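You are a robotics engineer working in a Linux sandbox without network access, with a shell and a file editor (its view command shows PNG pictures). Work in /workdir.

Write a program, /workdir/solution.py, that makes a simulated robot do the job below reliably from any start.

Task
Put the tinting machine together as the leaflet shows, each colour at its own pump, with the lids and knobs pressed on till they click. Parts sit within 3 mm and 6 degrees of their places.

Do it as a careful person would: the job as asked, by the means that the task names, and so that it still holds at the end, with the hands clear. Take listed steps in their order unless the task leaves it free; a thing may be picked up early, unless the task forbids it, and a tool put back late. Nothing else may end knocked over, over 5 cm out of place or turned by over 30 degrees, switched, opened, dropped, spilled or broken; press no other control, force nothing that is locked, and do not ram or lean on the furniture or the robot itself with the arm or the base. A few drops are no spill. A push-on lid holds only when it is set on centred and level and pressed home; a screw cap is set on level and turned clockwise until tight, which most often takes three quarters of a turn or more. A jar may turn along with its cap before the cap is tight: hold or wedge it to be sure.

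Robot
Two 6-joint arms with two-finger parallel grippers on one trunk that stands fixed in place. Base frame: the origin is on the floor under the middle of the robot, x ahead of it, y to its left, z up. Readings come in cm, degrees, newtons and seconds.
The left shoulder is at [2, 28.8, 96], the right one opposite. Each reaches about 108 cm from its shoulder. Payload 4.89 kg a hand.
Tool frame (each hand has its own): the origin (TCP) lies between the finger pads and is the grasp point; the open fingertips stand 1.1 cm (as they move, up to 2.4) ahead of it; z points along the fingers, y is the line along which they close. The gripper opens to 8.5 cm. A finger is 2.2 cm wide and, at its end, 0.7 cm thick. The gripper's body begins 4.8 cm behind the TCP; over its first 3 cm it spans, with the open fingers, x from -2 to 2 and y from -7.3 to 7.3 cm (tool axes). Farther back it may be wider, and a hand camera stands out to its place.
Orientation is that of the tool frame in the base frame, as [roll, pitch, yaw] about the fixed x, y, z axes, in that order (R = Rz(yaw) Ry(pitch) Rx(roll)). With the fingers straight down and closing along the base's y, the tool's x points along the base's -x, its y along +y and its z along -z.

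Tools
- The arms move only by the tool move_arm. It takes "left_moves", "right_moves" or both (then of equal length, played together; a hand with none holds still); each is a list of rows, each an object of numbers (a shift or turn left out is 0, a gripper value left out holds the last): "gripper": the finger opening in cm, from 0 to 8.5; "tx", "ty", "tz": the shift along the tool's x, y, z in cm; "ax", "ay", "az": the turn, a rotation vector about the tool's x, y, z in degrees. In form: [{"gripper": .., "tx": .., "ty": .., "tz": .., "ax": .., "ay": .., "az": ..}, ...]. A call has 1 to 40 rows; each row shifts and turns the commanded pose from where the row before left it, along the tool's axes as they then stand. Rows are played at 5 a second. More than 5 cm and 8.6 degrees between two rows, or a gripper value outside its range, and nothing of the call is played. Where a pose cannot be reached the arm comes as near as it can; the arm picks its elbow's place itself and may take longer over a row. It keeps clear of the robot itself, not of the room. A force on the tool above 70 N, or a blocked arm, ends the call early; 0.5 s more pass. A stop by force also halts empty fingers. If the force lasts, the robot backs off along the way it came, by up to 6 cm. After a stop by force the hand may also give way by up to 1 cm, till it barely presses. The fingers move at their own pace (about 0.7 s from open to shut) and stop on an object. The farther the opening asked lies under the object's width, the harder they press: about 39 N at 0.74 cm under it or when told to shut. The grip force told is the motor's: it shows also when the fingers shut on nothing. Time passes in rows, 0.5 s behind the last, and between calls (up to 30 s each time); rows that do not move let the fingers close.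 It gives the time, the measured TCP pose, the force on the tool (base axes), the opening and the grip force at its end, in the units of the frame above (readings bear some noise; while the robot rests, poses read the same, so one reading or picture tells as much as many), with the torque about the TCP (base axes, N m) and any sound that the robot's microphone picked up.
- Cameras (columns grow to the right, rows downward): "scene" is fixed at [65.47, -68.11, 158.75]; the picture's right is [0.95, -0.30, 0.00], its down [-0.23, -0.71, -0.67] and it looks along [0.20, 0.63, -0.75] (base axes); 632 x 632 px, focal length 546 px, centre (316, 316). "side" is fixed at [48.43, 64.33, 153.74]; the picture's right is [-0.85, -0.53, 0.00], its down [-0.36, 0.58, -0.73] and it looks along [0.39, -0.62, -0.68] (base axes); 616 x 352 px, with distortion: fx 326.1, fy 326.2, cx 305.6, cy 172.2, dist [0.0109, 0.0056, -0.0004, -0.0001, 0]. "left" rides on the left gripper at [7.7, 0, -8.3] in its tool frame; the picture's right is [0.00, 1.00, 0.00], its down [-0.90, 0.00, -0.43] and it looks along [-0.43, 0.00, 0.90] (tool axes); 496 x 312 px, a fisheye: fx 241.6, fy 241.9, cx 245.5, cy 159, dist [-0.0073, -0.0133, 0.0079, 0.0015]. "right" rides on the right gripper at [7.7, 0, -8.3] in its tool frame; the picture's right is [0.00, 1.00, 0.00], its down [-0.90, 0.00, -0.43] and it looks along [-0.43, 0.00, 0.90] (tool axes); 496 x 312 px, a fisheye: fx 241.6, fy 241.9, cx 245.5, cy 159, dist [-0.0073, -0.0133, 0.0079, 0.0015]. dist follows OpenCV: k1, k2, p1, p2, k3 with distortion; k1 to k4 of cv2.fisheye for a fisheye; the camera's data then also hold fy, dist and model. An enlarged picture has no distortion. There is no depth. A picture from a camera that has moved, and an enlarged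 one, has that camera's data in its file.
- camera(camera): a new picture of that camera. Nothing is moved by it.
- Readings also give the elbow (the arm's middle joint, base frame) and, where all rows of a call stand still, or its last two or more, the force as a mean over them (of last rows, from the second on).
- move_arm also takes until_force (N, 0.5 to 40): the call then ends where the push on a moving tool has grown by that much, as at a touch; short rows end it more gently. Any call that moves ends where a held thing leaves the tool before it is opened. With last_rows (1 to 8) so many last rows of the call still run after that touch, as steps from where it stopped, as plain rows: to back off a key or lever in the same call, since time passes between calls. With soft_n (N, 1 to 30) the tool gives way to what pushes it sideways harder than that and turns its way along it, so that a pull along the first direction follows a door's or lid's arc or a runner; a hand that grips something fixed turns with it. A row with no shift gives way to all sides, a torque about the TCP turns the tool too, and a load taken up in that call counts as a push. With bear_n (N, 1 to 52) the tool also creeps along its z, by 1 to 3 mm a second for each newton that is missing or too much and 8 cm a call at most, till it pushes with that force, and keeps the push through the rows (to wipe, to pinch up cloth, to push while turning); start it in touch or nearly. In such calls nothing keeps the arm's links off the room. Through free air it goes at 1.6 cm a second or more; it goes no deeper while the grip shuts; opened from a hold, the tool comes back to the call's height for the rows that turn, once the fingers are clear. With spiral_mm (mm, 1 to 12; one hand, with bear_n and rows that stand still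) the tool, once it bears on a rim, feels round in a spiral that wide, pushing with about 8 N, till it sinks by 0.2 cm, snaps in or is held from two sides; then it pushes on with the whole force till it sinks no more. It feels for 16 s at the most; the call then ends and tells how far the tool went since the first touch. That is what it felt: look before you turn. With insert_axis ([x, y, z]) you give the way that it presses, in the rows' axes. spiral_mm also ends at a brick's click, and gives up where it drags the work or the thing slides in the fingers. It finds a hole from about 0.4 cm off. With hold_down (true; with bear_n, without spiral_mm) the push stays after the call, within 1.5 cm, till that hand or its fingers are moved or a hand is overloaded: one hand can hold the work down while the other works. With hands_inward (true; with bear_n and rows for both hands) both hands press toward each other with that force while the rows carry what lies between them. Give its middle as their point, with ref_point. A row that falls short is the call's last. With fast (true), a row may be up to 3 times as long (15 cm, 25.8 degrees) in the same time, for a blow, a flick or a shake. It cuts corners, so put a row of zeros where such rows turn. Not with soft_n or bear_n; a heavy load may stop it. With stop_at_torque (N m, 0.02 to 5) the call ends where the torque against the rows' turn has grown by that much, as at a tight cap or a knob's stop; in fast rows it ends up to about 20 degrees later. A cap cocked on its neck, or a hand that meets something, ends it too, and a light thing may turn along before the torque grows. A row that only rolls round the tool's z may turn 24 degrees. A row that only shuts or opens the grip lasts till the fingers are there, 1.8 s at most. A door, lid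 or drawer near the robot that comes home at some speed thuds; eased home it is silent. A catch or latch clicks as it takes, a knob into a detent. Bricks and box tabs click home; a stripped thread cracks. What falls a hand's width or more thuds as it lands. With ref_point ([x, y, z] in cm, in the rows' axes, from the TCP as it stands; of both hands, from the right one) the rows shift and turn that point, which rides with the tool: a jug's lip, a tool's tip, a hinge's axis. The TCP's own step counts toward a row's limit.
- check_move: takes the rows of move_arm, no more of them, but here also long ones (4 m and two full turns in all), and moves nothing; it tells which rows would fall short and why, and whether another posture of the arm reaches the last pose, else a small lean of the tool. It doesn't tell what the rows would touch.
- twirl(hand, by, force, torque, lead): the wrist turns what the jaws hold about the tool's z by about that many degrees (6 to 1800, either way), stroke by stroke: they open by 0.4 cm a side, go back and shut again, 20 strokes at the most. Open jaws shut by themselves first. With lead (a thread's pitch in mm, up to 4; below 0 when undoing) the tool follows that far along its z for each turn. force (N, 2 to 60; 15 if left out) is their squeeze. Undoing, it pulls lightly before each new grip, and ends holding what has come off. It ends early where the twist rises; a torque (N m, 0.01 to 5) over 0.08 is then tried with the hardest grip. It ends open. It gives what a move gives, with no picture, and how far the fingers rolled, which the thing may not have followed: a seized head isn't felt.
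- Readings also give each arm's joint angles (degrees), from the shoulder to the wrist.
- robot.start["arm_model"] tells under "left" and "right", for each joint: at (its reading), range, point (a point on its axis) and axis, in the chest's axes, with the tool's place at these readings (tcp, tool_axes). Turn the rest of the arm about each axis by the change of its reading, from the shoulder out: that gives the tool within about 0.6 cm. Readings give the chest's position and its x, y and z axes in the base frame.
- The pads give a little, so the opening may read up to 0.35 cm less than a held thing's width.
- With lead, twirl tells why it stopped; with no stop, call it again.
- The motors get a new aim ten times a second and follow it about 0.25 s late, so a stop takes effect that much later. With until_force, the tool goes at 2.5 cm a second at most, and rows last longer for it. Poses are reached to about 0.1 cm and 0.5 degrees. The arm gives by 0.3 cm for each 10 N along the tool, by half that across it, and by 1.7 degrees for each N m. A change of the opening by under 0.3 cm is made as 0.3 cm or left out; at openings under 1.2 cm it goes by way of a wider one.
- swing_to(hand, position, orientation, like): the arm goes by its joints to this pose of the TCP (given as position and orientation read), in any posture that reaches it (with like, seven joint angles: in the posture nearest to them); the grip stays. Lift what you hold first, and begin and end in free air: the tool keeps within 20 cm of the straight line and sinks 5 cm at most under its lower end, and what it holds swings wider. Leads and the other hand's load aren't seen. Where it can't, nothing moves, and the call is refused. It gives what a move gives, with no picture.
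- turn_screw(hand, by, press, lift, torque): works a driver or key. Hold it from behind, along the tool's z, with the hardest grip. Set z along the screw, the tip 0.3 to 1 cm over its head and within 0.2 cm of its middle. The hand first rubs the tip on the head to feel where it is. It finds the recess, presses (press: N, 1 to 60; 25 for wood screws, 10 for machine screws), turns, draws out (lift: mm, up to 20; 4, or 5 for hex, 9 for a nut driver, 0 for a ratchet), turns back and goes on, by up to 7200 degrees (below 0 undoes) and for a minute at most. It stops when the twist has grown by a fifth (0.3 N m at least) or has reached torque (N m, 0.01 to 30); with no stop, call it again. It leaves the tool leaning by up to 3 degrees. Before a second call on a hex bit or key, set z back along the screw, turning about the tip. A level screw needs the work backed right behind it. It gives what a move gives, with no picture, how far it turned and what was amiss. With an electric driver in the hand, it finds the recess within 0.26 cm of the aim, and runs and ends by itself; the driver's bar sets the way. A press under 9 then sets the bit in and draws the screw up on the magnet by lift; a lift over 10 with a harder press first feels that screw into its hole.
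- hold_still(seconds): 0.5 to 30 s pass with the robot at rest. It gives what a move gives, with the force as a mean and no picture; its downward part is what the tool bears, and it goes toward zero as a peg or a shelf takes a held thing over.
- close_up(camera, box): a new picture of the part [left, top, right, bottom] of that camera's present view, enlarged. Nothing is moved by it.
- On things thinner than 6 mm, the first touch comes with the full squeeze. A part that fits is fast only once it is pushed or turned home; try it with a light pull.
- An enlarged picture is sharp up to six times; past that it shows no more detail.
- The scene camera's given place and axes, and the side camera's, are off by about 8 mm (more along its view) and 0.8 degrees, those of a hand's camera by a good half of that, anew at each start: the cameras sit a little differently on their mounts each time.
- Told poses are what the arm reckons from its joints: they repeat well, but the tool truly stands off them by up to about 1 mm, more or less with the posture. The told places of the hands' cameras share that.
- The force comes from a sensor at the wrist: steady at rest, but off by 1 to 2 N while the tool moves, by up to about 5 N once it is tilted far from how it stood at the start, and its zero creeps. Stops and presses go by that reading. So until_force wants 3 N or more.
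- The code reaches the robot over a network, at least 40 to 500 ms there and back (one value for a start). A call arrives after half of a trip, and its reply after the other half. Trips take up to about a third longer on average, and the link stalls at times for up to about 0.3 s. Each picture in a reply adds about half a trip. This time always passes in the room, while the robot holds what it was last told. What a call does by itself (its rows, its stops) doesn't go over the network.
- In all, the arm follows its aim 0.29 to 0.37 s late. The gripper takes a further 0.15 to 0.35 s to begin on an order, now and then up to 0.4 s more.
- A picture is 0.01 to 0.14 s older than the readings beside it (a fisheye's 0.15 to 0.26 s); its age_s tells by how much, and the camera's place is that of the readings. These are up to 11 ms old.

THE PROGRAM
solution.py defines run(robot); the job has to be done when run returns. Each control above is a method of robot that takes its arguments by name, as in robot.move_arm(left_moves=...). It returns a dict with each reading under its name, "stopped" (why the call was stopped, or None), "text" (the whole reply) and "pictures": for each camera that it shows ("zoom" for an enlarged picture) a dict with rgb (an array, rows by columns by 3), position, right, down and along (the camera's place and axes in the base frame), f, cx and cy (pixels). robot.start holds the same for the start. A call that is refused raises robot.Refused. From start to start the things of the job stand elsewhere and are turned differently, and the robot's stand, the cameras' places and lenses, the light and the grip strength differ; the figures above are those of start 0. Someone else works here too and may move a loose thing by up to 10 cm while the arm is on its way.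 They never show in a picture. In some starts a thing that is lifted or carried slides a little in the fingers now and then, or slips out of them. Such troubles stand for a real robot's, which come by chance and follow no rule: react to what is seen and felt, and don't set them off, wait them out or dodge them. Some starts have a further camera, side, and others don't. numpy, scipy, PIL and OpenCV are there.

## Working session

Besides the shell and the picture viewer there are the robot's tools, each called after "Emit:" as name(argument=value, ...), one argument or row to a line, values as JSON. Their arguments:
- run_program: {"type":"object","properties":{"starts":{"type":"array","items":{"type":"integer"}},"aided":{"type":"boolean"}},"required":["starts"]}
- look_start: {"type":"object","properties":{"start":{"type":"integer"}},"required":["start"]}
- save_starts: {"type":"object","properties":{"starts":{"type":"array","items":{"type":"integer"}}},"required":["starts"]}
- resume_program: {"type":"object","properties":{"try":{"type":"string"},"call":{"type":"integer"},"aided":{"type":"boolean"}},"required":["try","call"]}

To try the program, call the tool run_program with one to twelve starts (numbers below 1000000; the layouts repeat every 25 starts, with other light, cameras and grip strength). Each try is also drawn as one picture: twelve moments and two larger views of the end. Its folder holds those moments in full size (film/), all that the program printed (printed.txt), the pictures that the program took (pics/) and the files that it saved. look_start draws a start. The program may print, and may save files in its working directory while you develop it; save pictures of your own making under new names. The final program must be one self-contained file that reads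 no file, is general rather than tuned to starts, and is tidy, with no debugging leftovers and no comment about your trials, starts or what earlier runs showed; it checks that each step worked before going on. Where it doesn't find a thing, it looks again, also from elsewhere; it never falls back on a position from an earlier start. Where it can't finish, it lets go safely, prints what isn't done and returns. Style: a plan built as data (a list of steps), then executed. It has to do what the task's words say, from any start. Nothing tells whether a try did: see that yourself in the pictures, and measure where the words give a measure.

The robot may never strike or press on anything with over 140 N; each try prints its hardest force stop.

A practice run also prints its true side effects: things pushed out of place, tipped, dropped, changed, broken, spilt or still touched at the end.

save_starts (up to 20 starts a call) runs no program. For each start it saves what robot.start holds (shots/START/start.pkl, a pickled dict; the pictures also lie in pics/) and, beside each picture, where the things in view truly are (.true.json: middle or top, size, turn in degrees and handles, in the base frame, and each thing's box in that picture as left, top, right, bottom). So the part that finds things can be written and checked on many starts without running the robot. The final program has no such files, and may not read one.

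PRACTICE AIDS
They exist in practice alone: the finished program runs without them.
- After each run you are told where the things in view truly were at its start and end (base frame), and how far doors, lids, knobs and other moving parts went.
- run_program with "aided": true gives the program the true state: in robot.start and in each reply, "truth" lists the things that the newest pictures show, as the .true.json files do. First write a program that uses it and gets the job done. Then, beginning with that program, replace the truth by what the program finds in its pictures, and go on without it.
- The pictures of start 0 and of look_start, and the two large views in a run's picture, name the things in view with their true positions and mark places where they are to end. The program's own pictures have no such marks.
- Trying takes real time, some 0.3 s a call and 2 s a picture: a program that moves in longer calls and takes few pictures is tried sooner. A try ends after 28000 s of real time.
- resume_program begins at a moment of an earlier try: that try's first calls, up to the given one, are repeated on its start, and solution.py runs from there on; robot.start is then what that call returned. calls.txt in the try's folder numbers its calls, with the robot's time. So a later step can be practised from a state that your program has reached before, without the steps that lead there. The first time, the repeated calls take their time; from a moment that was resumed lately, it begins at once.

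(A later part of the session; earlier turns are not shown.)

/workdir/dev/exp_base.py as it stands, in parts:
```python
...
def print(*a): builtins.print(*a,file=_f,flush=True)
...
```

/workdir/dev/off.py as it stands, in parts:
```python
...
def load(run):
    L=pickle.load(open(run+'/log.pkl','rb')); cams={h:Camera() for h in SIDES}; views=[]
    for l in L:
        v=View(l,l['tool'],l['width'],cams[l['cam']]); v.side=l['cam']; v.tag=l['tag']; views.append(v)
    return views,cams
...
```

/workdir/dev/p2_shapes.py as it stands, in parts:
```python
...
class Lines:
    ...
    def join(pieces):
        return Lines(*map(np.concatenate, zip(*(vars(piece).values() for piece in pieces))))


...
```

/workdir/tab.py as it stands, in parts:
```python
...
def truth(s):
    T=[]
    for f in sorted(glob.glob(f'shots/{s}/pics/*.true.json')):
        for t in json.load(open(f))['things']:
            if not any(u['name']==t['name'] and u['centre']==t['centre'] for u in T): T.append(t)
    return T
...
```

```bash
cd /workdir/dev; cat p4_arm.py p5_find.py
```

```text
# ------------------------------------------------------------------ arms

class Chain:
    """Closed-form kinematics of one arm, with lengths from the robot's own model."""

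    def __init__(self, start, side):
        model, used = start["arm_model"][side], [0, 1, 3, 4, 5, 6]
        point, axis = np.array(model["point"])[used], np.array(model["axis"])[used]
        self.limits = np.array(model["range"])[used] + [7, -7]
        self.limits[2, 0] += 9
        self.limits[4] = 25, 155
        self.base = point[0] + start["chest position"]
        self.mirror = np.array([1.0, np.sign(axis[0, 2]), 1.0])
        self.upper, self.fore = (np.linalg.norm(np.cross(point[k + 1] - point[k], axis[1])) for k in (1, 2))
        self.offsets = np.abs((point[1:5] - point[0]) @ axis[1])
        self.wrist = abs((point[5] - point[4]) @ axis[4])
        self.tool = np.linalg.norm(np.cross(np.array(model["tcp"]) - point[4], axis[4]))

    def _links(self, q):
        q = np.radians(np.moveaxis(q, -1, 0))[..., None]
        out = heading(np.degrees(q[0, ..., 0]))
        across = np.cross(UP, out)

        def way(a):
            return out * np.sin(a) + UP * np.cos(a)

        pitch = q[1] + q[2] - q[3] + np.pi / 2
        elbow = self.upper * way(q[1])
        wrist = elbow + self.fore * way(q[1] + q[2])
        z = np.cos(q[4]) * across + np.sin(q[4]) * way(pitch + np.pi / 2)
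        x = -way(pitch) * np.cos(q[5]) - np.cross(z, way(pitch)) * np.sin(q[5])
        return across, elbow, wrist, way(pitch), x, z

    def pose(self, q):
        across, _, wrist, link, x, z = self._links(q)
        tcp = wrist + self.offsets[3] * across + self.wrist * link + self.tool * z
        return frame(self.base + tcp * self.mirror, axes_from(z * self.mirror, x * self.mirror))

    def balls(self, q):
        """Centres and radii of balls that fill the forearm and the wrist."""
        across, elbow, wrist, link, _, z = self._links(q)
        second = wrist + self.offsets[3] * across
        third = second + self.wrist * link
        centres = [elbow + t * (wrist - elbow) for t in np.linspace(0.1, 1, 9)]
        centres += [wrist + t * across for t in (-2, 3, 8)] + [second + t * link for t in (-2, 1.5, 5)]
        centres += [third + t * z for t in (-2.5, 1, 4.5, 8, 11.5)]
        return self.base + np.stack(centres, -2) * self.mirror, np.array([5.0] * 15 + [4.4] * 5)

    def joints(self, pose):
        """Joint angles for poses, and whether they lie well inside the arm's ranges."""
        x, z = pose[..., :3, 0] * self.mirror, pose[..., :3, 2] * self.mirror
        centre = (pose[..., :3, 3] - self.base) * self.mirror - self.tool * z
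        span = np.maximum(np.hypot(centre[..., 0], centre[..., 1]), self.offsets[3])
        q0 = np.arctan2(centre[..., 1], centre[..., 0]) - np.arcsin(self.offsets[3] / span)
        out = heading(np.degrees(q0))
        q4 = np.arccos(np.clip(np.sum(z * np.cross(UP, out), -1), -1, 1))
        pitch = np.arctan2(np.sum(z * out, -1), z[..., 2]) % (2 * np.pi) - np.pi / 2
        link = out * np.sin(pitch)[..., None] + UP * np.cos(pitch)[..., None]
        wrist = centre - self.wrist * link
        r, h = np.sum(wrist * out, -1), wrist[..., 2]
        bend = (r * r + h * h - self.upper ** 2 - self.fore ** 2) / (2 * self.upper * self.fore)
        q2 = np.arccos(np.clip(bend, -1, 1))
        q1 = np.arctan2(r, h) - np.arctan2(self.fore * np.sin(q2), self.upper + self.fore * np.cos(q2))
        q5 = np.arctan2(-np.sum(x * np.cross(z, link), -1), -np.sum(x * link, -1))
        q = np.degrees(np.stack([q0, q1, q2, q1 + q2 + np.pi / 2 - pitch, q4, q5], -1))
        return q, np.all((q > self.limits[:, 0]) & (q < self.limits[:, 1]), -1)

    def sweep(self, a, b):
        """Poses from a (left out) to b with the joints turning evenly, one row apart."""
        qa, qb = self.joints(a)[0], self.joints(b)[0]
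        for count in itertools.count(1):
            poses = self.pose(np.linspace(qa, qb, count + 1))
            steps = inverse(poses[:-1]) @ poses[1:]
            if (np.linalg.norm(steps[:, :3, 3], axis=1).max() < 4.5 and np.abs(qb - qa).max() < 12 * count
                    and np.linalg.norm(turn_vector(steps[:, :3, :3]), axis=1).max() < 8):
                poses[-1] = b
                return poses[1:]



@functools.cache
def hand_points(width):
    """Points over the gripper's surface in the tool frame, and how far each should stay from things."""
    half, tip = width / 2, fingertip(width)
    finger = [(half, tip), (half, tip - 3.8), (half + 1.35, tip - 3.8), (half + 0.8, tip)]
    knuckle = [(half + 1.35, tip - 3.8), (min(half + 0.2, 3), tip - 4.4), (2, -10), (4.4, -10), (6.3 + width / 8, -7),
               (half + 3.1, tip - 4.6)]
    sides = [frame(axes=turn(UP * a)) for a in (90, -90)]
    groups = ([Prism(finger, 1.1, "", side) for side in sides],
              [Prism(knuckle, 1.9, "", side) for side in sides]
              + [box((-2, 2), (-3.8, 3.8), (-8, -4.8)), box((-5.3, 3.8), (-2.6, 2.6), (-12, -8)),
                 box((3.8, 9.4), (-2.4, 2.4), (-11.4, -8))])
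    fingers, body = (np.concatenate([np.r_[s.vertices, s.points[::skip], s.skin(spacing)[0]] for s in solids])
                     for solids, skip, spacing in zip(groups, (1, 2), (0.8, 1.8)))
    return np.r_[fingers, body], np.r_[np.full(len(fingers), 0.1), np.full(len(body), 0.6)]


class Hand:
    """Drives one arm and takes pictures with its camera."""

    def __init__(self, robot, side):
        self.robot, self.side = robot, side
        self.chain, self.camera = Chain(robot.start, side), Camera()
        self.holding = self.held = None
        self.sounds = []
        self.note(robot.start)

    def note(self, reply):
        axes = Rotation.from_euler("xyz", reply[self.side + "_orientation"], degrees=True).as_matrix()
        self.pose = frame(reply[self.side + "_position"], axes)
        self.width = min(reply[self.side + "_gripper_width"], 8.5)
        self.force = np.array(reply[self.side + "_contact_force"])
        self.stopped = reply.get("stopped")
        self.sounds += [str(reply["heard"])] if reply.get("heard") else []
        if self.holding:
            self.holding.pose = self.pose @ self.held

    def play(self, poses, grip=None, rest=2, **options):
        """Goes through the poses, which lie one row apart. Returns whether it got to the end."""
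        path = np.concatenate([self.pose[None], poses])
        rows = [dict(zip(("tx", "ty", "tz", "ax", "ay", "az"), np.r_[step[:3, 3], turn_vector(step[:3, :3])].tolist()))
                for step in inverse(path[:-1]) @ path[1:]] + [{} for _ in range(rest)]
        if grip is not None:
            rows[0]["gripper"] = float(np.clip(grip, 0, 8.5))
        for first in range(0, len(rows), 40):
            self.note(self.robot.move_arm(**{self.side + "_moves": rows[first:first + 40]}, **options))
            if self.stopped:
                return False
        return True

    def slide(self, goal, step=2.0, **options):
        """Goes straight to a pose, by so many cm a row."""
        distance, angle = gap(self.pose, goal)
        return self.play(straight(self.pose, goal, int(max(distance / step, angle / 5)) + 1), **options)

    def settle(self, goal):
        """Takes out what is left of the way to a pose close by."""
        for _ in range(3):
            distance, angle = gap(self.pose, goal)
            if distance < 0.055 and angle < 0.6:
                return
            self.slide(goal, 1.0)

    def grip(self, width):
        self.play(np.empty((0, 4, 4)), grip=width, rest=1)

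    def picture(self, target, half_angle):
        """An enlarged picture about a point."""
        x, y, z = apply(inverse(self.pose @ self.camera.pose), target)
        lens = self.robot.start["pictures"][self.side]
        size, half = np.array(lens["rgb"].shape[1::-1]), lens["f"] * np.radians(half_angle) * np.array([1, 0.75])
        middle = np.array([lens["cx"], lens["cy"]]) + lens["f"] * np.arctan2(np.hypot(x, y), z) * unit([x, y])
        middle = np.clip(middle, half / 2, size - half / 2)
        corners = np.r_[np.maximum(middle - half, 0), np.minimum(middle + half, size)].astype(int).tolist()
        reply = self.robot.close_up(camera=self.side, box=corners)
        return View(reply["pictures"]["zoom"], self.pose, self.width, self.camera)

    def viewpoints(self, eye, target, azimuth, lean):
        """Poses within reach that have the camera near a place and the target in clear view, best first."""
        back, swing, more = (grid.ravel() for grid in np.meshgrid(
            np.arange(0, 40, 1.5), np.arange(-60, 61, 15), np.arange(-10, 36, 5)))
        axes = leaning(azimuth + swing, lean + more)
        eyes = eye + back[:, None] * unit((self.chain.base - eye) * [1, 1, 0])
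        poses = frame(eyes - axes @ self.camera.pose[:3, 3], axes)
        aside = angle_between(target - eyes, axes @ [-0.17, 0, 1])
        cost = back + 0.06 * np.abs(swing) + 0.15 * np.abs(more) + 0.4 * np.maximum(aside - 12, 0)
        order = np.argsort(cost)
        return poses[order[self.chain.joints(poses)[1][order]]]


# ------------------------------------------------------------------ finding things

@dataclass(eq=False)
class Thing:
    kind: str
    colour: str
    shape: Shape
    pose: np.ndarray = None
    views: tuple = ()      # the pictures that its pose comes from
    score: float = 0.0

    @property
    def middle(self):
        return apply(self.pose, self.shape.middle)

    def distance(self, points):
        return self.shape.distance(apply(inverse(self.pose), points))


class Volume:
    """What several pictures say about each cell of a block of space: its paints, and level edges through it."""
    FINE = 3

    def __init__(self, views, low, high, cell, known=()):
        self.low, self.cell = np.array(low, float), cell
        nx, ny, nz = np.ceil((np.array(high) - low) / cell).astype(int)
        self.names = list(views[0].paints) + ["cos", "sin"]
        sums = np.zeros((nz, nx, ny, len(self.names) + 1), np.float32)
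        for view in views:
            corner, layers = self.ground_map(view, known)
            eye = view.pose[:3, 3]
            for k in range(nz):
                scale = (eye[2] - low[2]) / max(eye[2] - low[2] - k * cell, 1.0)
                x, y = (eye[:2] + (self.low[:2] - eye[:2]) * scale - corner) / cell
                sums[k] += cv2.warpAffine(layers, np.array([[scale, 0, y], [0, scale, x]]), (ny, nx),
                                          flags=cv2.INTER_LINEAR | cv2.WARP_INVERSE_MAP)
        seen = sums[..., -1]
        self.layers = {name: sums[..., k] / (seen + 0.05) for k, name in enumerate(self.names)}
        for name in self.names[:-2]:
            self.layers[name] = np.exp(self.layers[name]) * np.minimum(seen, 1)

    def ground_map(self, view, known):
        """The picture laid out on the block's floor, as weighted layers, and the place of its first cell."""
        eye, fine = view.pose[:3, 3], self.cell / self.FINE
        rays = view.rays(view.size * np.array([[0, 0], [0, 1], [1, 0], [1, 1]]))
        spots = eye[:2] + rays[:, :2] * ((eye[2] - self.low[2]) / np.maximum(-rays[:, 2:], 0.6))
        corner, counts = spots.min(0), np.ceil(np.ptp(spots, axis=0) / self.cell).astype(int)
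        origin = np.r_[corner - fine * (self.FINE - 1) / 2, self.low[2]]
        lens = np.array([[view.f, 0, view.centre[0]], [0, view.f, view.centre[1]], [0, 0, 1]])
        to_pixels = lens @ view.pose[:3, :3].T @ np.c_[[0, fine, 0], [fine, 0, 0], origin - eye]
        rgb, free = (cv2.warpPerspective(image, to_pixels, tuple(counts[::-1] * self.FINE),
                                         flags=cv2.INTER_LINEAR | cv2.WARP_INVERSE_MAP)
                     for image in (view.blurred(0), view.free(known)))
        gx, gy = np.gradient(rgb, axis=(0, 1)) / (rgb.mean(2, keepdims=True) + 30)
        xx, yy, xy = (gx * gx).sum(2), (gy * gy).sum(2), (gx * gy).sum(2)
        edges = [cv2.GaussianBlur(e / (xx + yy + 0.06 ** 2), (0, 0), 1.2) for e in (xx - yy, 2 * xy)]
        layers = [np.log(0.1 + 0.9 * p) for p in paint_maps(rgb, view.camera.white).values()] + edges + [free]
        layers = np.stack([layer * (free > 0.99) for layer in layers], -1).astype(np.float32)
        return corner, layers.reshape(counts[0], self.FINE, counts[1], self.FINE, -1).mean((1, 3))

    def template(self, shape, axes):
        """Terms (layer, points, weights) whose sum tells how well the shape, so turned, fits at a place."""
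        points, normals = shape.skin @ axes.T, shape.normals @ axes.T
        halo = points + normals * np.where(normals[:, 2:] > 0.7, 4, 2) * self.cell
        inside = normals[:, 2] > -0.7
        around = inside & (shape.distance(halo @ axes) > 1.5 * self.cell)
        terms = []
        for name in set(shape.paints[inside]) - {""}:
            for places, chosen, sign in ((points, inside, 1), (halo, around, -1)):
                places = places[chosen & (shape.paints == name)]
                terms.append((name, places, np.full(len(places), sign / chosen.sum())))
        lines = shape.lines(axes.T @ [0.5, 0.3, 60])
        lines = lines[lines.strong & (np.abs(lines.along @ axes[2]) < 0.7)]
        x, y = unit((lines.along @ axes.T)[:, :2]).T
        return terms + [(name, lines.points @ axes.T, weights / len(x))
                        for name, weights in (("cos", y * y - x * x), ("sin", -2 * x * y))]

    def search(self, shape, turns, floors, count):
        """The best poses of a shape that rests, in one of these turns, on one of the lowest levels."""
        found = []
        for axes in turns:
            corners = shape.corners @ axes.T
            origin = np.r_[(axes @ shape.middle)[:2], corners[:, 2].min()]
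            score = np.zeros((floors,) + self.layers["cos"].shape[1:], np.float32)
            for name, points, weights in self.template(shape, axes):
                cells = np.round((points - origin) / self.cell).astype(int)[:, [2, 0, 1]]
                for at, weight in zip(cells, weights):
                    low, high = np.maximum(-at, 0), np.minimum(self.layers[name].shape - at, score.shape)
                    if np.all(high > low):
                        score[tuple(map(slice, low, high))] += (
                            np.float32(weight) * self.layers[name][tuple(map(slice, low + at, high + at))])
            best = score.max(0)
            peaks = np.argwhere(best == cv2.dilate(best, np.ones((7, 7))))
            for i, j in peaks[np.argsort(-best[tuple(peaks.T)])[:count]]:
                place = self.low + self.cell * np.array([i, j, score[:, i, j].argmax()])
                found.append((best[i, j], frame(place - origin, axes)))
        kept = []
        for score, pose in sorted(found, key=lambda row: -row[0]):
            if len(kept) < count and all(np.linalg.norm(apply(pose, shape.middle) - apply(p, shape.middle)) > 4 * self.cell
                                         or angle_between(pose[:3, 2], p[:3, 2]) > 50 for _, p in kept):
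                kept.append((score, pose))
        return kept


def calibrate(camera, machine, views, height_spread):
    """Finds the camera's true place on the hand together with the machine's pose."""
    priors = machine.pose, Camera.NOMINAL
    stiffness = np.r_[3, 3, height_spread, np.radians([0.05, 0.05, 10]), 0.5, 0.5, 0.8, np.radians([0.6] * 3)] ** -2.0
    for reach in (0.8, 0.6, 0.6, 0.5, 0.4, 0.3, 0.3, 0.2, 0.2, 0.15, 0.1, 0.07, 0.05, 0.05):
        matrix = np.diag(stiffness)
        pull = stiffness * np.r_[-departure(machine.pose, priors[0]), departure(camera.pose, priors[1])]
        for view in views:
            found = match(view, machine.shape, machine.pose, reach)
            if found:
                h, g = found.normal_equations(machine.pose, view.pose)
                matrix, pull = matrix + h, pull + g
        step = np.linalg.solve(matrix, pull)
        machine.pose, camera.pose = nudged(machine.pose, step[:6]), nudged(camera.pose, -step[6:])
    deck = apply(machine.pose, [(x, y, DECK + 0.1) for x in (-12.8, -4.5, 4.5, 12.8) for y in (-1.5, 0, 1.5, 3, 4.5)])
    camera.white = np.median(np.concatenate(
        [sample(view.blurred(1), view.project(deck[view.shows(deck, [machine])])) for view in views]), 0)
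    for view in views:
        view.layers.clear()


def attitudes(tilt, directions, spins=(0,)):
    """Turns that tilt a thing toward so many directions, spun about its own axis."""
    return [turn(UP * a) @ turn([0, tilt, 0]) @ turn(UP * spin)
            for a in np.arange(directions) * 360 / directions for spin in spins]


@dataclass
class Kind:
    make: object
    colours: tuple
    turns: list            # the ways it may lie about, in groups


UPRIGHT, UPSIDE_DOWN = attitudes(0, 1), attitudes(180, 1)
KINDS = dict(
    canister=Kind(canister_shape, COLOURS, [UPRIGHT + attitudes(16, 8), attitudes(90, 16), UPSIDE_DOWN]),
    lid=Kind(lid_shape, ("",) * 3, [UPRIGHT + attitudes(14, 6), UPSIDE_DOWN]),
    paddle=Kind(paddle_shape, ("",) * 3, [attitudes(0, 1, range(0, 90, 15)) + attitudes(7, 4, range(0, 90, 15)),
                                          attitudes(90, 30, (45,)) + attitudes(97, 30, (45,))]),
    plunger=Kind(plunger_shape, COLOURS, [UPRIGHT, attitudes(80, 24) + attitudes(92, 24), UPSIDE_DOWN]),
    knob=Kind(knob_shape, ("",) * 3, [UPRIGHT, attitudes(45, 8), attitudes(90, 12), UPSIDE_DOWN]))


def views_of(pose, shape, views, others):
    """The few views that show most of a thing, largest."""
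    points = apply(pose, shape.corners[::5])
    shares = [view.shows(points, others).mean() for view in views]
    sizes = [share ** 3 * view.f / np.linalg.norm(view.pose[:3, 3] - pose[:3, 3]) for share, view in zip(shares, views)]
    return [views[k] for k in np.argsort(sizes)[::-1][:4] if shares[k] > 0.4]
```

```bash
cd /workdir/dev; cat p6_bench.py p8_job.py survey1.py
```

```text
# ------------------------------------------------------------------ the bench

WORK_AREA = np.array([[45, -40, 74], [110, 40, 98]])    # where the machine is looked for
TALLEST = 12.5                                           # no loose thing stands higher than this
CLOTH = 0.5                                              # thickness of the drop cloth
LIKELY = 0.22                                            # the least score at which a part counts as seen
COARSE, FINE = (0.5, 0.4, 0.3, 0.2, 0.15, 0.1, 0.07), (0.25, 0.15, 0.1, 0.07)    # reaches for fitting
LOOSE = (1, 1, 1, 12, 12, 12)


class Bench:
    """What is known of the things on the bench, and ways for the hands among them."""

    def __init__(self):
        self.machine = Thing("machine", "", machine_shape(("",) * 3))
        self.tray = Thing("tray", "", tray_shape(""))
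        self.parts = [Thing(name, colour, kind.make(colour)) for name, kind in KINDS.items() for colour in kind.colours]
        self.colours = self.table = None
        self.floor = WORK_AREA[1, 2]    # the hands stay above this height

    def things(self, *leave_out):
        return [t for t in [self.machine, self.tray] + self.parts if t.pose is not None and t not in leave_out]

    def near(self, point, distance, *leave_out):
        return [t for t in self.things(*leave_out) if np.linalg.norm(t.middle - point) < t.shape.radius + distance]

    def read_colours(self, views):
        """The colour of each station, from the dot beside its pump."""
        votes = np.zeros((3, 3))
        dots = apply(self.machine.pose, [dot_place(x) + 0.1 * UP for x in STATIONS])
        for view in views:
            votes += view.shows(dots, [self.machine])[:, None] * np.transpose(
                [sample(view.paints[colour], view.project(dots)) for colour in COLOURS])
        order = max(itertools.permutations(range(3)), key=lambda order: votes[range(3), order].sum())
        self.colours = [COLOURS[k] for k in order]
        self.machine.shape = machine_shape(self.colours)

    def find_tray(self, views):
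        foot, shape = self.machine.pose[:3, 3], self.tray.shape
        self.table = foot[2] - TRAY_THICKNESS
        volume = Volume(views, foot - [26, 62, TRAY_THICKNESS], foot + [26, 62, 2.2], 0.45, [self.machine])
        turns = turn(np.outer([a + b for a in np.arange(-6, 6.1, 1.5) for b in (0, 180)], UP))
        poses = [fit(shape, pose, views, COARSE, [1, 1, 0.01, 0.01, 0.01, 2], [self.machine])
                 for _, pose in volume.search(shape, turns, 1, 3)]
        self.tray.pose = max(poses, key=lambda pose: likeness(shape, pose, views, [self.machine]).evidence)

    def ground(self, point):
        """The heights that a thing here may stand on."""
        x, y, _ = np.abs(apply(inverse(self.tray.pose), point))
        over = min(TRAY_HALF - [x, y])
        return [self.tray.pose[2, 3]] * int(over > -1) + [self.table, self.table + CLOTH] * int(over < 1)

    def refine(self, shape, pose, views, others):
        """The pose near this one that fits the pictures best, and its likeness. A level pose is preferred."""
        pose = fit(shape, pose, views, FINE, LOOSE, others)
        options = [(pose, 1.0)]
        if abs(pose[2, 2]) > 0.93:
            axes = axes_from(UP * np.sign(pose[2, 2]), pose[:3, 0])
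            middle = apply(pose, shape.middle)
            for height in self.ground(middle):
                place = np.r_[middle[:2], height + shape.height / 2]
                if abs(place[2] - middle[2]) < 0.7:
                    level = fit(shape, frame(place - axes @ shape.middle, axes), views, FINE,
                                [1, 1, 0.01, 0.01, 0.01, 12], others)
                    options.append((level, 1.1))
        judged = [(pose, likeness(shape, pose, views, others), bonus) for pose, bonus in options]
        pose, like, bonus = max(judged, key=lambda row: row[1].evidence * row[2])
        like.evidence *= bonus * (1.1 if pose[2, 2] > 0.9 else 1)
        return pose, like

    def sightings(self, kind, shape, volume, views, floors, count):
        """Poses at which the pictures show a shape, with their likeness, the most likely first."""
        found = []
        for turns in kind.turns:
            for _, pose in volume.search(shape, turns, floors, count):
                near = self.near(pose[:3, 3], 12, self.tray)
                seen_in = views_of(pose, shape, views, near)
                pose = fit(shape, pose, seen_in, COARSE[:4], LOOSE, near)
                if likeness(shape, pose, seen_in[:2], near).score > LIKELY / 2:
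                    found.append(self.refine(shape, pose, seen_in, near))
        return sorted((row for row in found if row[1].score > LIKELY), key=lambda row: -row[1].score)

    def find_parts(self, views, low, high, rise=TRAY_THICKNESS, spare=3):
        """Looks between two corners for the parts whose place is not known, resting up to `rise` over the table."""
        for name, kind in KINDS.items():
            missing = [part for part in self.parts if part.kind == name and part.pose is None]
            if missing:
                volume = Volume(views, [*low, self.table], [*high, self.table + rise + 11.6], 0.4, self.things(self.tray))
            for colour in {part.colour: 0 for part in missing}:
                wanted = [part for part in missing if part.colour == colour]
                shape = wanted[0].shape
                found = self.sightings(kind, shape, volume, views, round(rise / 0.4) + 1, spare + 2 * len(wanted))
                while wanted and found:
                    best = found[0][0]
                    same = [np.linalg.norm(apply(pose, shape.middle) - apply(best, shape.middle)) < 1.8 for pose, _ in found]
                    near = self.near(best[:3, 3], 12, self.tray)
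                    seen_in = views_of(best, shape, views, near)
                    pose, like = max((self.refine(shape, pose, seen_in, near) for pose, _ in itertools.compress(found, same)),
                                     key=lambda row: row[1].evidence)
                    found = [row for row, rival in zip(found, same) if not rival]
                    if np.mean(self.room(apply(pose, shape.skin), self.tray) < -0.3) < 0.1:
                        part = wanted.pop()
                        part.pose, part.views, part.score = pose, seen_in, like.score

    def room(self, points, *leave_out):
        """How far points are from the nearest thing or the table, up to 4 cm."""
        room = np.minimum(points[..., 2] - self.floor, 4)
        for thing in self.things(*leave_out):
            corners = apply(thing.pose, thing.shape.corners)
            near = np.all((points > corners.min(0) - 4) & (points < corners.max(0) + 4), -1)
            if near.any():
                room[near] = np.minimum(room[near], thing.distance(points[near]))
        return room

    def slack(self, hand, poses, width, *leave_out):
        """How much room the gripper and the arm have to spare at each pose; below zero where they lack it."""
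        points, margins = hand_points(round(width, 1))
        joints, reached = hand.chain.joints(poses)
        centres, radii = hand.chain.balls(joints)
        under = centres - radii[:, None] * UP
        arm = np.minimum(self.room(under, *leave_out) - 1.0, 4).min(-1)
        for thing in self.things(self.tray, *leave_out):
            arm = np.minimum(arm, (thing.distance(centres) - radii - 0.5).min(-1))
        return np.where(reached, np.minimum(arm, (self.room(apply(poses, points), *leave_out) - margins).min(-1)), -9)

    def way(self, hand, goal, width):
        """Poses that lead from where the hand is to the goal, well clear of everything."""
        def raised(pose, lift):
            inward = unit((hand.chain.base - pose[:3, 3]) * [1, 1, 0])
            options = np.array([shifted(pose, lift * UP + back * inward) for back in range(0, 30)])
            return options[np.argmax(hand.chain.joints(options)[1])]

        def slack(poses):
            spare = np.minimum(*(self.slack(hand, poses, w, hand.holding) for w in (hand.width, width)))
            if hand.holding:
                load = apply(poses @ hand.held, hand.holding.shape.skin)
                spare = np.minimum(spare, self.room(load, hand.holding).min(-1) - 0.3)
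            return np.where(hand.chain.joints(poses)[1], spare, 9)

        wanted, best = np.minimum(slack(np.array([hand.pose, goal])) - 0.3, 1.5), (-np.inf, None)
        level = max(hand.pose[2, 3], goal[2, 3])
        for lift in (None, 0, 3, 6, 10, 15, 22):
            stops = [hand.pose] + [raised(p, level + lift - p[2, 3]) for p in (hand.pose, goal) if lift is not None] + [goal]
            poses = np.concatenate([hand.chain.sweep(a, b) for a, b in zip(stops, stops[1:])])
            dense = np.concatenate([straight(a, b, 4) for a, b in zip([hand.pose, *poses], poses)])
            away = np.array([np.linalg.norm(dense[:, :3, 3] - end[:3, 3], axis=1) for end in (hand.pose, goal)])
            spare = np.min(slack(dense) - np.minimum(wanted[:, None] + 0.2 * away, 1.5).min(0))
            if spare >= 0:
                return poses
            best = max(best, (spare, poses), key=lambda row: row[0])
        if best[0] < -1.3:
            raise Trouble("no clear way for the hand")
        return best[1]


class Job:
    def __init__(self, robot):
        self.hands = [Hand(robot, side) for side in SIDES]
        self.bench = Bench()
        self.views = []

    # -------------------------------------------------------------- getting about

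    def park(self, hand):
        """Draws a hand back to its own side, out of the other's way."""
        rest = frame(hand.chain.base * [1, 1.25, 1] + [34, 0, 20], leaning(0, 0))
        if gap(hand.pose, rest)[0] > 2:
            hand.play(self.bench.way(hand, rest, hand.width), rest=0)

    def travel(self, hand, goal, width=None):
        for other in self.hands:
            if other is not hand:
                self.park(other)
        if not hand.play(self.bench.way(hand, goal, hand.width if width is None else width), grip=width):
            raise Trouble("the hand was stopped on its way")

    def look(self, hand, eye, target, half_angle=32, azimuth=0, lean=0):
        """Takes the empty hand's camera to a place, or as near as it gets, for a picture of the target."""
        for pose in hand.viewpoints(np.array(eye, float), target, azimuth, lean)[:200]:
            if self.bench.slack(hand, pose[None], 8.5)[0] > 1.0:
                self.travel(hand, pose, 8.5)
                return hand.picture(target, half_angle)
        raise Trouble("no place to look from")

    def nearest_hand(self, point):
        return min(self.hands, key=lambda hand: np.linalg.norm(hand.chain.base - point))

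    # -------------------------------------------------------------- surveying

    def find_machine(self, _=None):
        machine, (low, high) = self.bench.machine, WORK_AREA
        x, z = (low[0] + high[0]) / 2, high[2] + 24
        for y in (-4, 18, -24):
            target = np.array([x, y, low[2] + 8])
            view = self.look(self.nearest_hand(target), [x - 15, y, z], target, 36)
            turns = turn(np.outer(np.arange(0, 360, 8), UP))
            _, pose = Volume([view], low, high, 1.0).search(machine.shape, turns, 12, 1)[0]
            pose = fit(machine.shape, pose, [view], (1.2, 1, 0.8, 0.6, 0.4, 0.3, 0.2, 0.1), [3, 3, 3, 1, 1, 8])
            if likeness(machine.shape, pose, [view]).edges > 0.35:
                machine.pose = frame(pose[:3, 3], axes_from(UP, pose[:3, 0]))
                self.bench.floor = pose[2, 3] + TALLEST
                return
        raise Trouble("the machine was not found")

    def calibrate_camera(self, hand):
        machine, side = self.bench.machine, np.sign(hand.chain.base[1])
        centre = apply(machine.pose, [0, 0, 1])
        views = [self.look(hand, centre + offset, centre, 34, azimuth, lean) for offset, azimuth, lean in (
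            ([-4, 12 * side, 24], -60 * side, 5), ([-3, 3 * side, 25], 0, -10), ([-20, 0, 20], 0, 32),
            ([-7, -9 * side, 24], 45 * side, 10))]
        calibrate(hand.camera, machine, views, 2.0)
        return views
import pickle,time
LOG=[]; _pic=Hand.picture; TAG=['wide']
def _p(self,target,half):
    v=_pic(self,target,half); LOG.append(dict(rgb=v.rgb,f=v.f,cx=v.centre[0]+.5,cy=v.centre[1]+.5,cam=self.side,tool=self.pose.copy(),width=self.width,tag=TAG[0])); return v
Hand.picture=_p
def run(robot):
    j=Job(robot); l,r=j.hands; out=[]
    try:
        j.find_machine(); M=j.bench.machine; out.append(M.pose[:3,3].round(2).tolist())
        for h,rows in ((r,((2,3),(-10,-6),(-21,3),(-32,-6),(-43,3),(-52,-6))),(l,((13,3),(24,-6),(35,3),(45,-6)))):
            TAG[0]='machine'; vs=j.calibrate_camera(h); out.append(M.pose[:3,3].round(2).tolist()); TAG[0]='survey'
            m=M.pose[:3,3]
            for dy,dx in rows: j.look(h,m+[dx,dy,34],m+[3,dy,1])
    finally:
        pickle.dump(LOG,open('log.pkl','wb')); print(out)
```

```bash
cd /workdir; cd dev; cat off.py t8.py t9.py par.sh; cat exp1.py; ls worlds; ls ../runs
```

```text
import sys,pickle,json,time,glob
for f in ('p1_math','p2_shapes','p3_view','p4_arm','p5_find','p6_bench'): exec(compile(open(f'dev/{f}.py').read(),f,'exec'))
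sys.path.insert(0,'.'); from tab import truth; from lm import sheet
np.set_printoptions(precision=2,suppress=True,linewidth=200)
def overlay(v,items,up=1):
    im=cv2.resize(v.rgb,None,fx=up,fy=up,interpolation=cv2.INTER_CUBIC)
    for shape,pose in items:
        l=shape.lines(apply(inverse(pose),v.pose[:3,3])); p=apply(pose,l.points); ok=v.shows(p)
        for q,s in zip(v.project(p[ok]),l.strong[ok]):
            q=(q+.5)*up-.5; cv2.circle(im,(int(q[0]*16),int(q[1]*16)),10,(0,255,0) if s else (255,0,255),-1,cv2.LINE_AA,4)
    return im
def load(run):
    L=pickle.load(open(run+'/log.pkl','rb')); cams={h:Camera() for h in SIDES}; views=[]
    for l in L:
        v=View(l,l['tool'],l['width'],cams[l['cam']]); v.side=l['cam']; v.tag=l['tag']; views.append(v)
    return views,cams
def true_machine(s):
    t=[t for t in truth(s%25) if 'machine' in t['name']][0]; R=turn([0,0,t['yaw']]); return frame(np.array(t['centre'])+R@[0,.6,-4.1],R)
exec(open('dev/off.py').read())
import os
def world(run):
    s=int(run.split('start')[1]); views,cams=load(run); T=true_machine(s); b=Bench(); M=b.machine; t=time.time()
    for h in SIDES:
        M.pose=shifted(T,[.4,-.4,0]); calibrate(cams[h],M,[v for v in views if v.tag=='machine' and v.side==h],.02)
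    b.read_colours(views); b.find_tray(views); b.floor=b.table; m=M.pose[:3,3]; t1=time.time()
    b.find_parts(views,m[:2]+[-20,-60],m[:2]+[32,56]); out=[]
    TT=truth(s%25); worst=(0,0)
    for p in b.parts:
        if p.pose is None: out.append(f'MISSING {p.colour} {p.kind}'); continue
        tr=[x for x in TT if p.kind in x['name'] and p.colour in x['name'] and not(p.kind=='canister' and 'lid' in x['name'])]
        x=min(tr,key=lambda x:np.linalg.norm(p.middle-x['centre'])); d=np.linalg.norm(p.middle-x['centre']); dt=angle_between(p.pose[:3,2],UP)-x['tilt']
        if d>.3 or abs(dt)>4 or p.score<.36: out.append(f"{p.colour} {p.kind} t{x['tilt']} d{d:.2f} dt{dt:.0f} s{p.score:.2f} n{len(p.views)}"+(str(p.middle) if d>2 else ''))
    print(s,s%25,'' if b.colours==list(COLOURS) else b.colours,'tray',b.tray.pose[:2,3].round(1),round(np.degrees(np.arctan2(b.tray.pose[1,0],b.tray.pose[0,0])),1),f'{t1-t:.0f}+{time.time()-t1:.0f}s',' | '.join(out),flush=True)
    os.makedirs('dev/worlds',exist_ok=True); pickle.dump(dict(machine=M.pose,tray=b.tray.pose,parts=[p.pose for p in b.parts]),open(f'dev/worlds/{s%25}.pkl','wb'))
for run in sys.argv[1:]: world(run)
exec(open('dev/off.py').read())
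def crop(v,items,c,half=7,size=200):
    s=v.f/np.dot(c-v.pose[:3,3],v.pose[:3,2]); u=v.project(c); k=size/(2*half*s)
    A=np.array([[k,0,size/2-k*u[0]],[0,k,size/2-k*u[1]]]); im=cv2.warpAffine(v.rgb,A,(size,size),flags=cv2.INTER_CUBIC); raw=im.copy()
    for shape,pose in items:
        m=match(v,shape,pose,.07)
        if m is None: continue
        for q,w,st in zip(v.project(m.points),m.weight,m.strong):
            if st: q=A@np.r_[q,1]; cv2.circle(im,(int(q[0]*16),int(q[1]*16)),12,(0,255,0) if w>.4 else (255,0,255),-1,cv2.LINE_AA,4)
    return raw,im
rows=[]
for arg in sys.argv[1:]:
    s,name,x,y=arg.split(':'); s=int(s); run=[r for r in glob.glob(f'runs/0[01]*_start{s}') if r[5:8] in('006','007','010','011')][0]
    views,cams=load(run); T=true_machine(s); b=Bench(); M=b.machine
    for h in SIDES:
        M.pose=shifted(T,[.4,-.4,0]); calibrate(cams[h],M,[v for v in views if v.tag=='machine' and v.side==h],.02)
    W=pickle.load(open(f'dev/worlds/{s%25}.pkl','rb')); b.tray.pose=W['tray']; b.table=80.
    name=name.replace('_',' '); t=min([t for t in truth(s%25) if name in t['name']],key=lambda t:np.hypot(t['centre'][0]-float(x),t['centre'][1]-float(y))); c=np.array(t['centre'])
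    k=name.split()[-1]; K=KINDS[k]; sh=K.make(name.split()[0])
    V=Volume(views,[c[0]-9,c[1]-9,80],[c[0]+9,c[1]+9,92.5],.4,[M]); R=[]
    for a,p in [r for g in K.turns for r in V.search(sh,g,3,2)]:
        vs=views_of(p,sh,views,[M]); q,l=b.refine(sh,fit(sh,p,vs,COARSE[:4],LOOSE,[M]),vs,[M]); R.append((np.linalg.norm(apply(q,sh.middle)-c),q,vs))
        print(arg,f"t{t['tilt']} stage1 {a:.2f} d0 {np.linalg.norm(apply(p,sh.middle)-c):.1f} t0 {angle_between(p[:3,2],UP):.0f} -> d {R[-1][0]:.2f} t {angle_between(q[:3,2],UP):.0f} e {l.edges:.2f} p {l.paint:.2f} ev {l.evidence:.0f} n{len(vs)}")
    _,q,vs=min(R,key=lambda r:r[0]); ims=[i for v in vs for i in crop(v,[(sh,q)],c)]; rows+=ims+[ims[0]*0]*(8-len(ims))
sheet(rows,'pics/m1.png',8)
#!/bin/bash
# usage: par.sh script args...  (splits the args over two processes)
s=$1; shift; a=(); b=(); i=0
for x in "$@"; do if ((i%2)); then a+=($x); else b+=($x); fi; i=$((i+1)); done
export OMP_NUM_THREADS=1 OPENBLAS_NUM_THREADS=1
python $s "${a[@]}" > /tmp/pa.txt 2>&1 & python $s "${b[@]}" > /tmp/pb.txt 2>&1; wait; cat /tmp/pa.txt /tmp/pb.txt
def run(robot):
    l,r=H(robot,'left'),H(robot,'right'); T=robot.start['truth']
    m=find(T,'machine'); R=turn([0,0,m['yaw']]); M=frame(np.array(m['centre'])+R@[0,.6,-4.1],R)
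    ring=apply(M,[0,RING_Y,DECK]); pump=apply(M,[0,PUMP_Y,PUMP_TOP]); A=leaning(0,0)
    def pick(h,name,dz,w,near=None,A=A):
        t=find(T,name,near); p=np.array(t['centre']); p[2]=t['foot_top_z'][0]+dz
        h.go(frame([p[0],p[1],103],A),grip=min(8.5,w+2.5)); h.line(frame(p+[0,0,7],A)); h.zoom(p,28,'hover '+name); h.line(frame(p,A)); h.say('at '+name)
        h.zoom(p,32,'at '+name)
        h.jaw(0); h.say('shut',True); h.line(frame([p[0],p[1],103],A)); h.say('lifted'); h.zoom(apply(h.pose,[0,0,dz/2]),32,'held '+name)
    def show(h,p,name):
        tr=h.zoom(p,30,'after '+name); print('  truth',[ (t['name'],t['centre'],t['tilt'],t['foot_top_z']) for t in tr if np.linalg.norm(np.array(t['centre'][:2])-p[:2])<3])
    def put(h,p,dz,w,name,clear,press=None,A=A):
        h.go(frame([p[0],p[1],103],A)); h.line(frame(p+[0,0,dz+clear],A)); h.say('over'); h.zoom(p+[0,0,clear],32,'over '+name)
        h.line(frame(p+[0,0,dz-1],A),step=.4,until_force=5,rest=0); h.say('touch',True); print('   foot z - target',h.pose[2,3]-dz-p[2])
        h.rows([{}]*3); h.say('still')
        for f in press or []:
            h.rows([{}]*8,bear_n=f); h.say('bear %g'%f,True); print('   foot z - target',h.pose[2,3]-dz-p[2])
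        h.jaw(w+1.5); h.say('open'); h.line(shifted(h.pose,[0,0,8])); show(h,p+[0,0,3],name); h.line(frame([p[0],p[1],103],A))
    r.go(frame([45,-45,112],A))
    pick(l,'yellow canister',6.6,5.2); put(l,ring,6.6,5.2,'canister',2.,[10])
    l.go(frame([45,50,112],A))
    pick(r,'paddle',9.2,.76); put(r,ring+[0,0,.3],9.2,.76,'paddle',8.,[8])
    r.go(frame([45,-45,112],A))
    pick(l,'lid',2.2,5.9); put(l,ring+[0,0,6.7],2.2,5.9,'lid',4.,[10,20,30])
    l.go(frame([45,50,112],A))
    pick(r,'knob',2.8,2.6); put(r,ring+[0,0,8.6],2.8,2.6,'knob',2.,[10,20,30])
    pick(r,'yellow plunger',7.2,2.4); put(r,pump-[0,0,5],7.2,2.4,'plunger',5.7,[10,20,30])
    r.go(frame([45,-45,112],A))
0.pkl
1.pkl
10.pkl
11.pkl
12.pkl
13.pkl
14.pkl
15.pkl
16.pkl
17.pkl
18.pkl
19.pkl
2.pkl
20.pkl
21.pkl
22.pkl
23.pkl
24.pkl
3.pkl
4.pkl
5.pkl
6.pkl
7.pkl
9.pkl
003_start3
004_start3
005_start19
006_start0
006_start4
007_start10
007_start12
007_start14
007_start15
007_start18
007_start19
007_start2
007_start24
007_start29
007_start38
007_start6
007_start9
008_start8
009_start8
010_start25
010_start26
011_start28
011_start30
011_start32
011_start36
011_start41
011_start42
011_start45
011_start46
011_start47
011_start48
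```

View /workdir/start0/pics/000_scene.png

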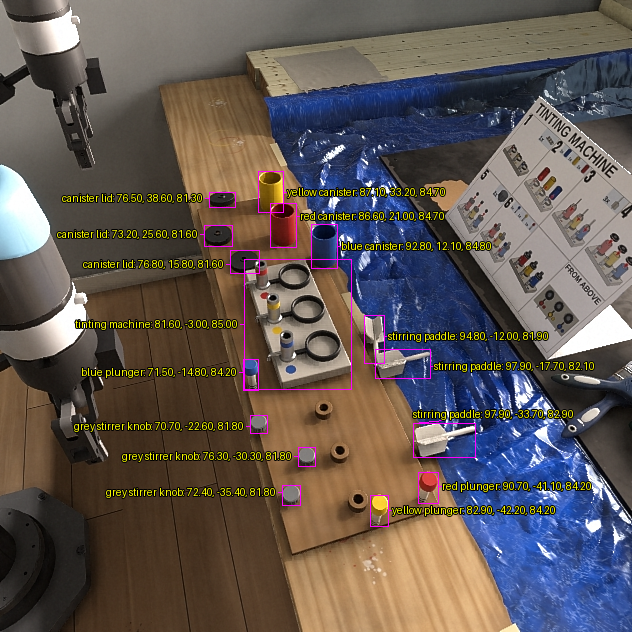

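```bash
cd /workdir; cat tab.py; python - <<'E'
from tab import truth
import numpy as np
for s in range(25):
    T=truth(s); m=[t for t in T if 'machine' in t['name']][0]
    out=[]
    for t in T:
        if t is m or 'tilt' not in t: continue
        c=t['centre']; d=min(np.hypot(c[0]-6,c[1]-y) for y in (42,-42))
        if t['tilt']>4 or d>88: out.append(f"{t['name'].split()[-1][:4]}({c[0]:.0f},{c[1]:.0f})t{t['tilt']:.0f}r{d:.0f}")
    print(s,f"M({m['centre'][0]:.0f},{m['centre'][1]:.0f})y{m['yaw']:.0f}",' '.join(out))
E
```

```text
import json,glob,pickle,sys
def truth(s):
    T=[]
    for f in sorted(glob.glob(f'shots/{s}/pics/*.true.json')):
        for t in json.load(open(f))['things']:
            if not any(u['name']==t['name'] and u['centre']==t['centre'] for u in T): T.append(t)
    return T
if __name__=='__main__':
  for s in list(range(27))+[50]:
    T=truth(s)
    st=pickle.load(open(f'shots/{s}/start.pkl','rb'))
    m=[t for t in T if t['name']=='tinting machine'][0]
    print(s,len(T),list(st['pictures']),'M',m['centre'],m['yaw'],m['tilt'],m['size'],'chest',st['chest position'], st['left_position'],st['right_position'])
    print('     ',[(t['name'][-9:],t['centre'],t['tilt']) for t in T if t['tilt']>2])
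0 M(82,-3)y-90 padd(98,-18)t90r95 padd(95,-12)t90r94 cani(93,12)t1r92 padd(98,-34)t90r92 lid(76,39)t12r71
1 M(67,2)y-90 padd(80,-14)t7r79 cani(71,44)t14r65 plun(57,-41)t84r51 lid(60,43)t14r54
2 M(78,-8)y92 cani(84,29)t8r79 padd(88,-22)t90r85 knob(71,-50)t48r65
3 M(67,12)y-90 padd(80,14)t6r79 plun(70,-31)t94r65 lid(64,53)t14r59
4 M(66,-8)y-89 plun(81,-8)t78r82 lid(62,33)t13r57
5 M(72,2)y-90 padd(92,2)t90r95 plun(73,-42)t84r67 cani(78,44)t20r72 padd(85,-10)t6r85
6 M(77,10)y175 padd(85,-11)t7r84
7 M(77,2)y-90 cani(87,44)t20r81 plun(89,8)t0r89 lid(68,43)t13r62
8 M(77,2)y-90 
9 M(80,7)y-90 padd(98,-8)t90r98 plun(93,-15)t79r91 cani(89,48)t21r83
10 M(86,1)y165 padd(90,-14)t0r89 cani(94,16)t1r91 padd(94,-34)t2r88 knob(75,-40)t90r69
11 M(77,7)y-90 cani(88,50)t14r82
12 M(82,7)y-90 padd(98,0)t90r101 cani(91,49)t13r85 cani(94,8)t9r94 plun(94,-28)t0r89 lid(80,48)t15r75
13 M(72,2)y-90 cani(85,40)t6r79 padd(84,-4)t7r87 padd(85,-17)t7r83 padd(87,-41)t99r81 lid(65,44)t12r59
14 M(82,-8)y-90 padd(73,-56)t90r68 plun(105,-19)t84r102 plun(94,-33)t0r89 cani(94,18)t2r92 padd(84,-57)t90r79 plun(92,-3)t0r94 lid(72,31)t14r67
15 M(82,7)y-90 cani(90,49)t17r84 padd(98,-18)t85r95 plun(96,-3)t80r98 lid(76,48)t12r71
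16 M(77,-8)y-90 padd(94,-19)t90r90 cani(80,34)t13r74
17 M(72,12)y-90 cani(84,47)t7r78 cani(72,54)t13r67 lid(63,54)t12r58
18 M(87,-8)y-90 cani(91,34)t14r85 padd(93,-28)t0r89 cani(100,34)t5r94 padd(89,-57)t90r84 plun(96,-9)t0r96 lid(79,34)t11r73 knob(81,-50)t90r76
19 M(82,-4)y-89 padd(97,-10)t90r97 lid(77,37)t16r71 knob(76,-47)t180r70
20 M(82,2)y-90 padd(92,-20)t0r89 cani(94,29)t2r89 padd(88,-46)t90r82
21 M(72,-8)y-90 lid(64,33)t13r59
22 M(82,-3)y-90 plun(73,-45)t94r67 padd(100,-3)t90r102 cani(93,9)t1r93
23 M(77,-3)y-90 padd(90,-21)t7r86 cani(83,39)t14r77 padd(84,-48)t90r78 lid(71,38)t14r65
24 M(83,-2)y-11 padd(93,-19)t88r90 cani(88,44)t20r82
```

```bash
cd /workdir; cat dev/t10.py; cat lm.py; python - <<'E'
import pickle
d=pickle.load(open('dev/cols.pkl','rb')); print(type(d)); 
print({k:(type(v),len(v)) for k,v in d.items()} if isinstance(d,dict) else len(d))
E
```

```text
exec(open('dev/off.py').read())
S={}
for run in sys.argv[1:]:
    s=int(run.split('start')[1]); views,cams=load(run); T=true_machine(s); b=Bench(); M=b.machine
    for h in SIDES:
        M.pose=shifted(T,[.4,-.4,0]); calibrate(cams[h],M,[v for v in views if v.tag=='machine' and v.side==h],.02)
    W=pickle.load(open(f'dev/worlds/{s%25}.pkl','rb'))
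    for p,q in zip(b.parts,W['parts']):
        if q is not None and min(np.linalg.norm(apply(q,p.shape.middle)-t['centre']) for t in truth(s%25))<.3: p.pose=q
    for p in b.things(M):
        oth=b.near(p.middle,12,p); sh=p.shape
        for v in views_of(p.pose,sh,views,oth):
            pose=fit(sh,p.pose,[v],[.13,.1],[.02]*3+[.01]*3,oth); eye=apply(inverse(pose),v.pose[:3,3]); ok=(np.sum(unit(eye-sh.skin)*sh.normals,1)>.6)&~sh.hides(sh.skin+.03*sh.normals,eye); P=apply(pose,sh.skin); ok&=v.shows(P,oth)
            c=sample(v.blurred(0),v.project(P))*150/v.camera.white+8
            for n in set(sh.paints[ok]):
                m=ok&(sh.paints==n); S.setdefault((p.kind,str(n)),[]).append(np.c_[c[m],sample(v.paints[n],v.project(P[m])),np.full(m.sum(),s)])
for k in sorted(S):
    c=np.concatenate(S[k]); a=np.log(c[:,0]/c[:,1]); bb=np.log(c[:,2]/c[:,1]); q=[2,10,50,90,98]
    print(k,len(c),'a',np.percentile(a,q),'b',np.percentile(bb,q),'warm',np.percentile(a-bb,q),'L',np.percentile(c[:,:3].max(1),q).round(),'p',c[:,3].mean().round(2),min(c[c[:,4]==s,3].mean() for s in set(c[:,4])).round(2))
import sys,pickle,numpy as np,cv2
from PIL import Image
def sheet(ims,out,cols,scale=1.0,labels=None):
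    ims=[cv2.resize(np.ascontiguousarray(i),None,fx=scale,fy=scale,interpolation=cv2.INTER_AREA if scale<1 else cv2.INTER_CUBIC) for i in ims]
    h=max(i.shape[0] for i in ims);w=max(i.shape[1] for i in ims);rows=(len(ims)+cols-1)//cols
    M=np.zeros((h*rows,w*cols,3),np.uint8)
    for k,i in enumerate(ims):
        if labels is not None: cv2.putText(i,str(labels[k]),(4,14),0,.5,(0,255,0),1)
        M[k//cols*h:k//cols*h+i.shape[0],k%cols*w:k%cols*w+i.shape[1]]=i
    Image.fromarray(M).save(out)
if __name__=='__main__':
    L=pickle.load(open(sys.argv[1]+'/log.pkl','rb')); idx=[int(a) for a in sys.argv[4:]]
    sheet([L[i]['rgb'] for i in idx],'pics/m1.png',int(sys.argv[2]),float(sys.argv[3]),[f"{i} {L[i]['tag']}" for i in idx])
<class 'dict'>
{np.str_('red'): (<class 'list'>, 40), np.str_('yellow'): (<class 'list'>, 31), np.str_('blue'): (<class 'list'>, 40), np.str_('grey'): (<class 'list'>, 27), np.str_('black'): (<class 'list'>, 28), 'wood': (<class 'list'>, 28), 'tarp': (<class 'list'>, 28), 'plunger': (<class 'list'>, 26), 'paddle': (<class 'list'>, 21)}
```

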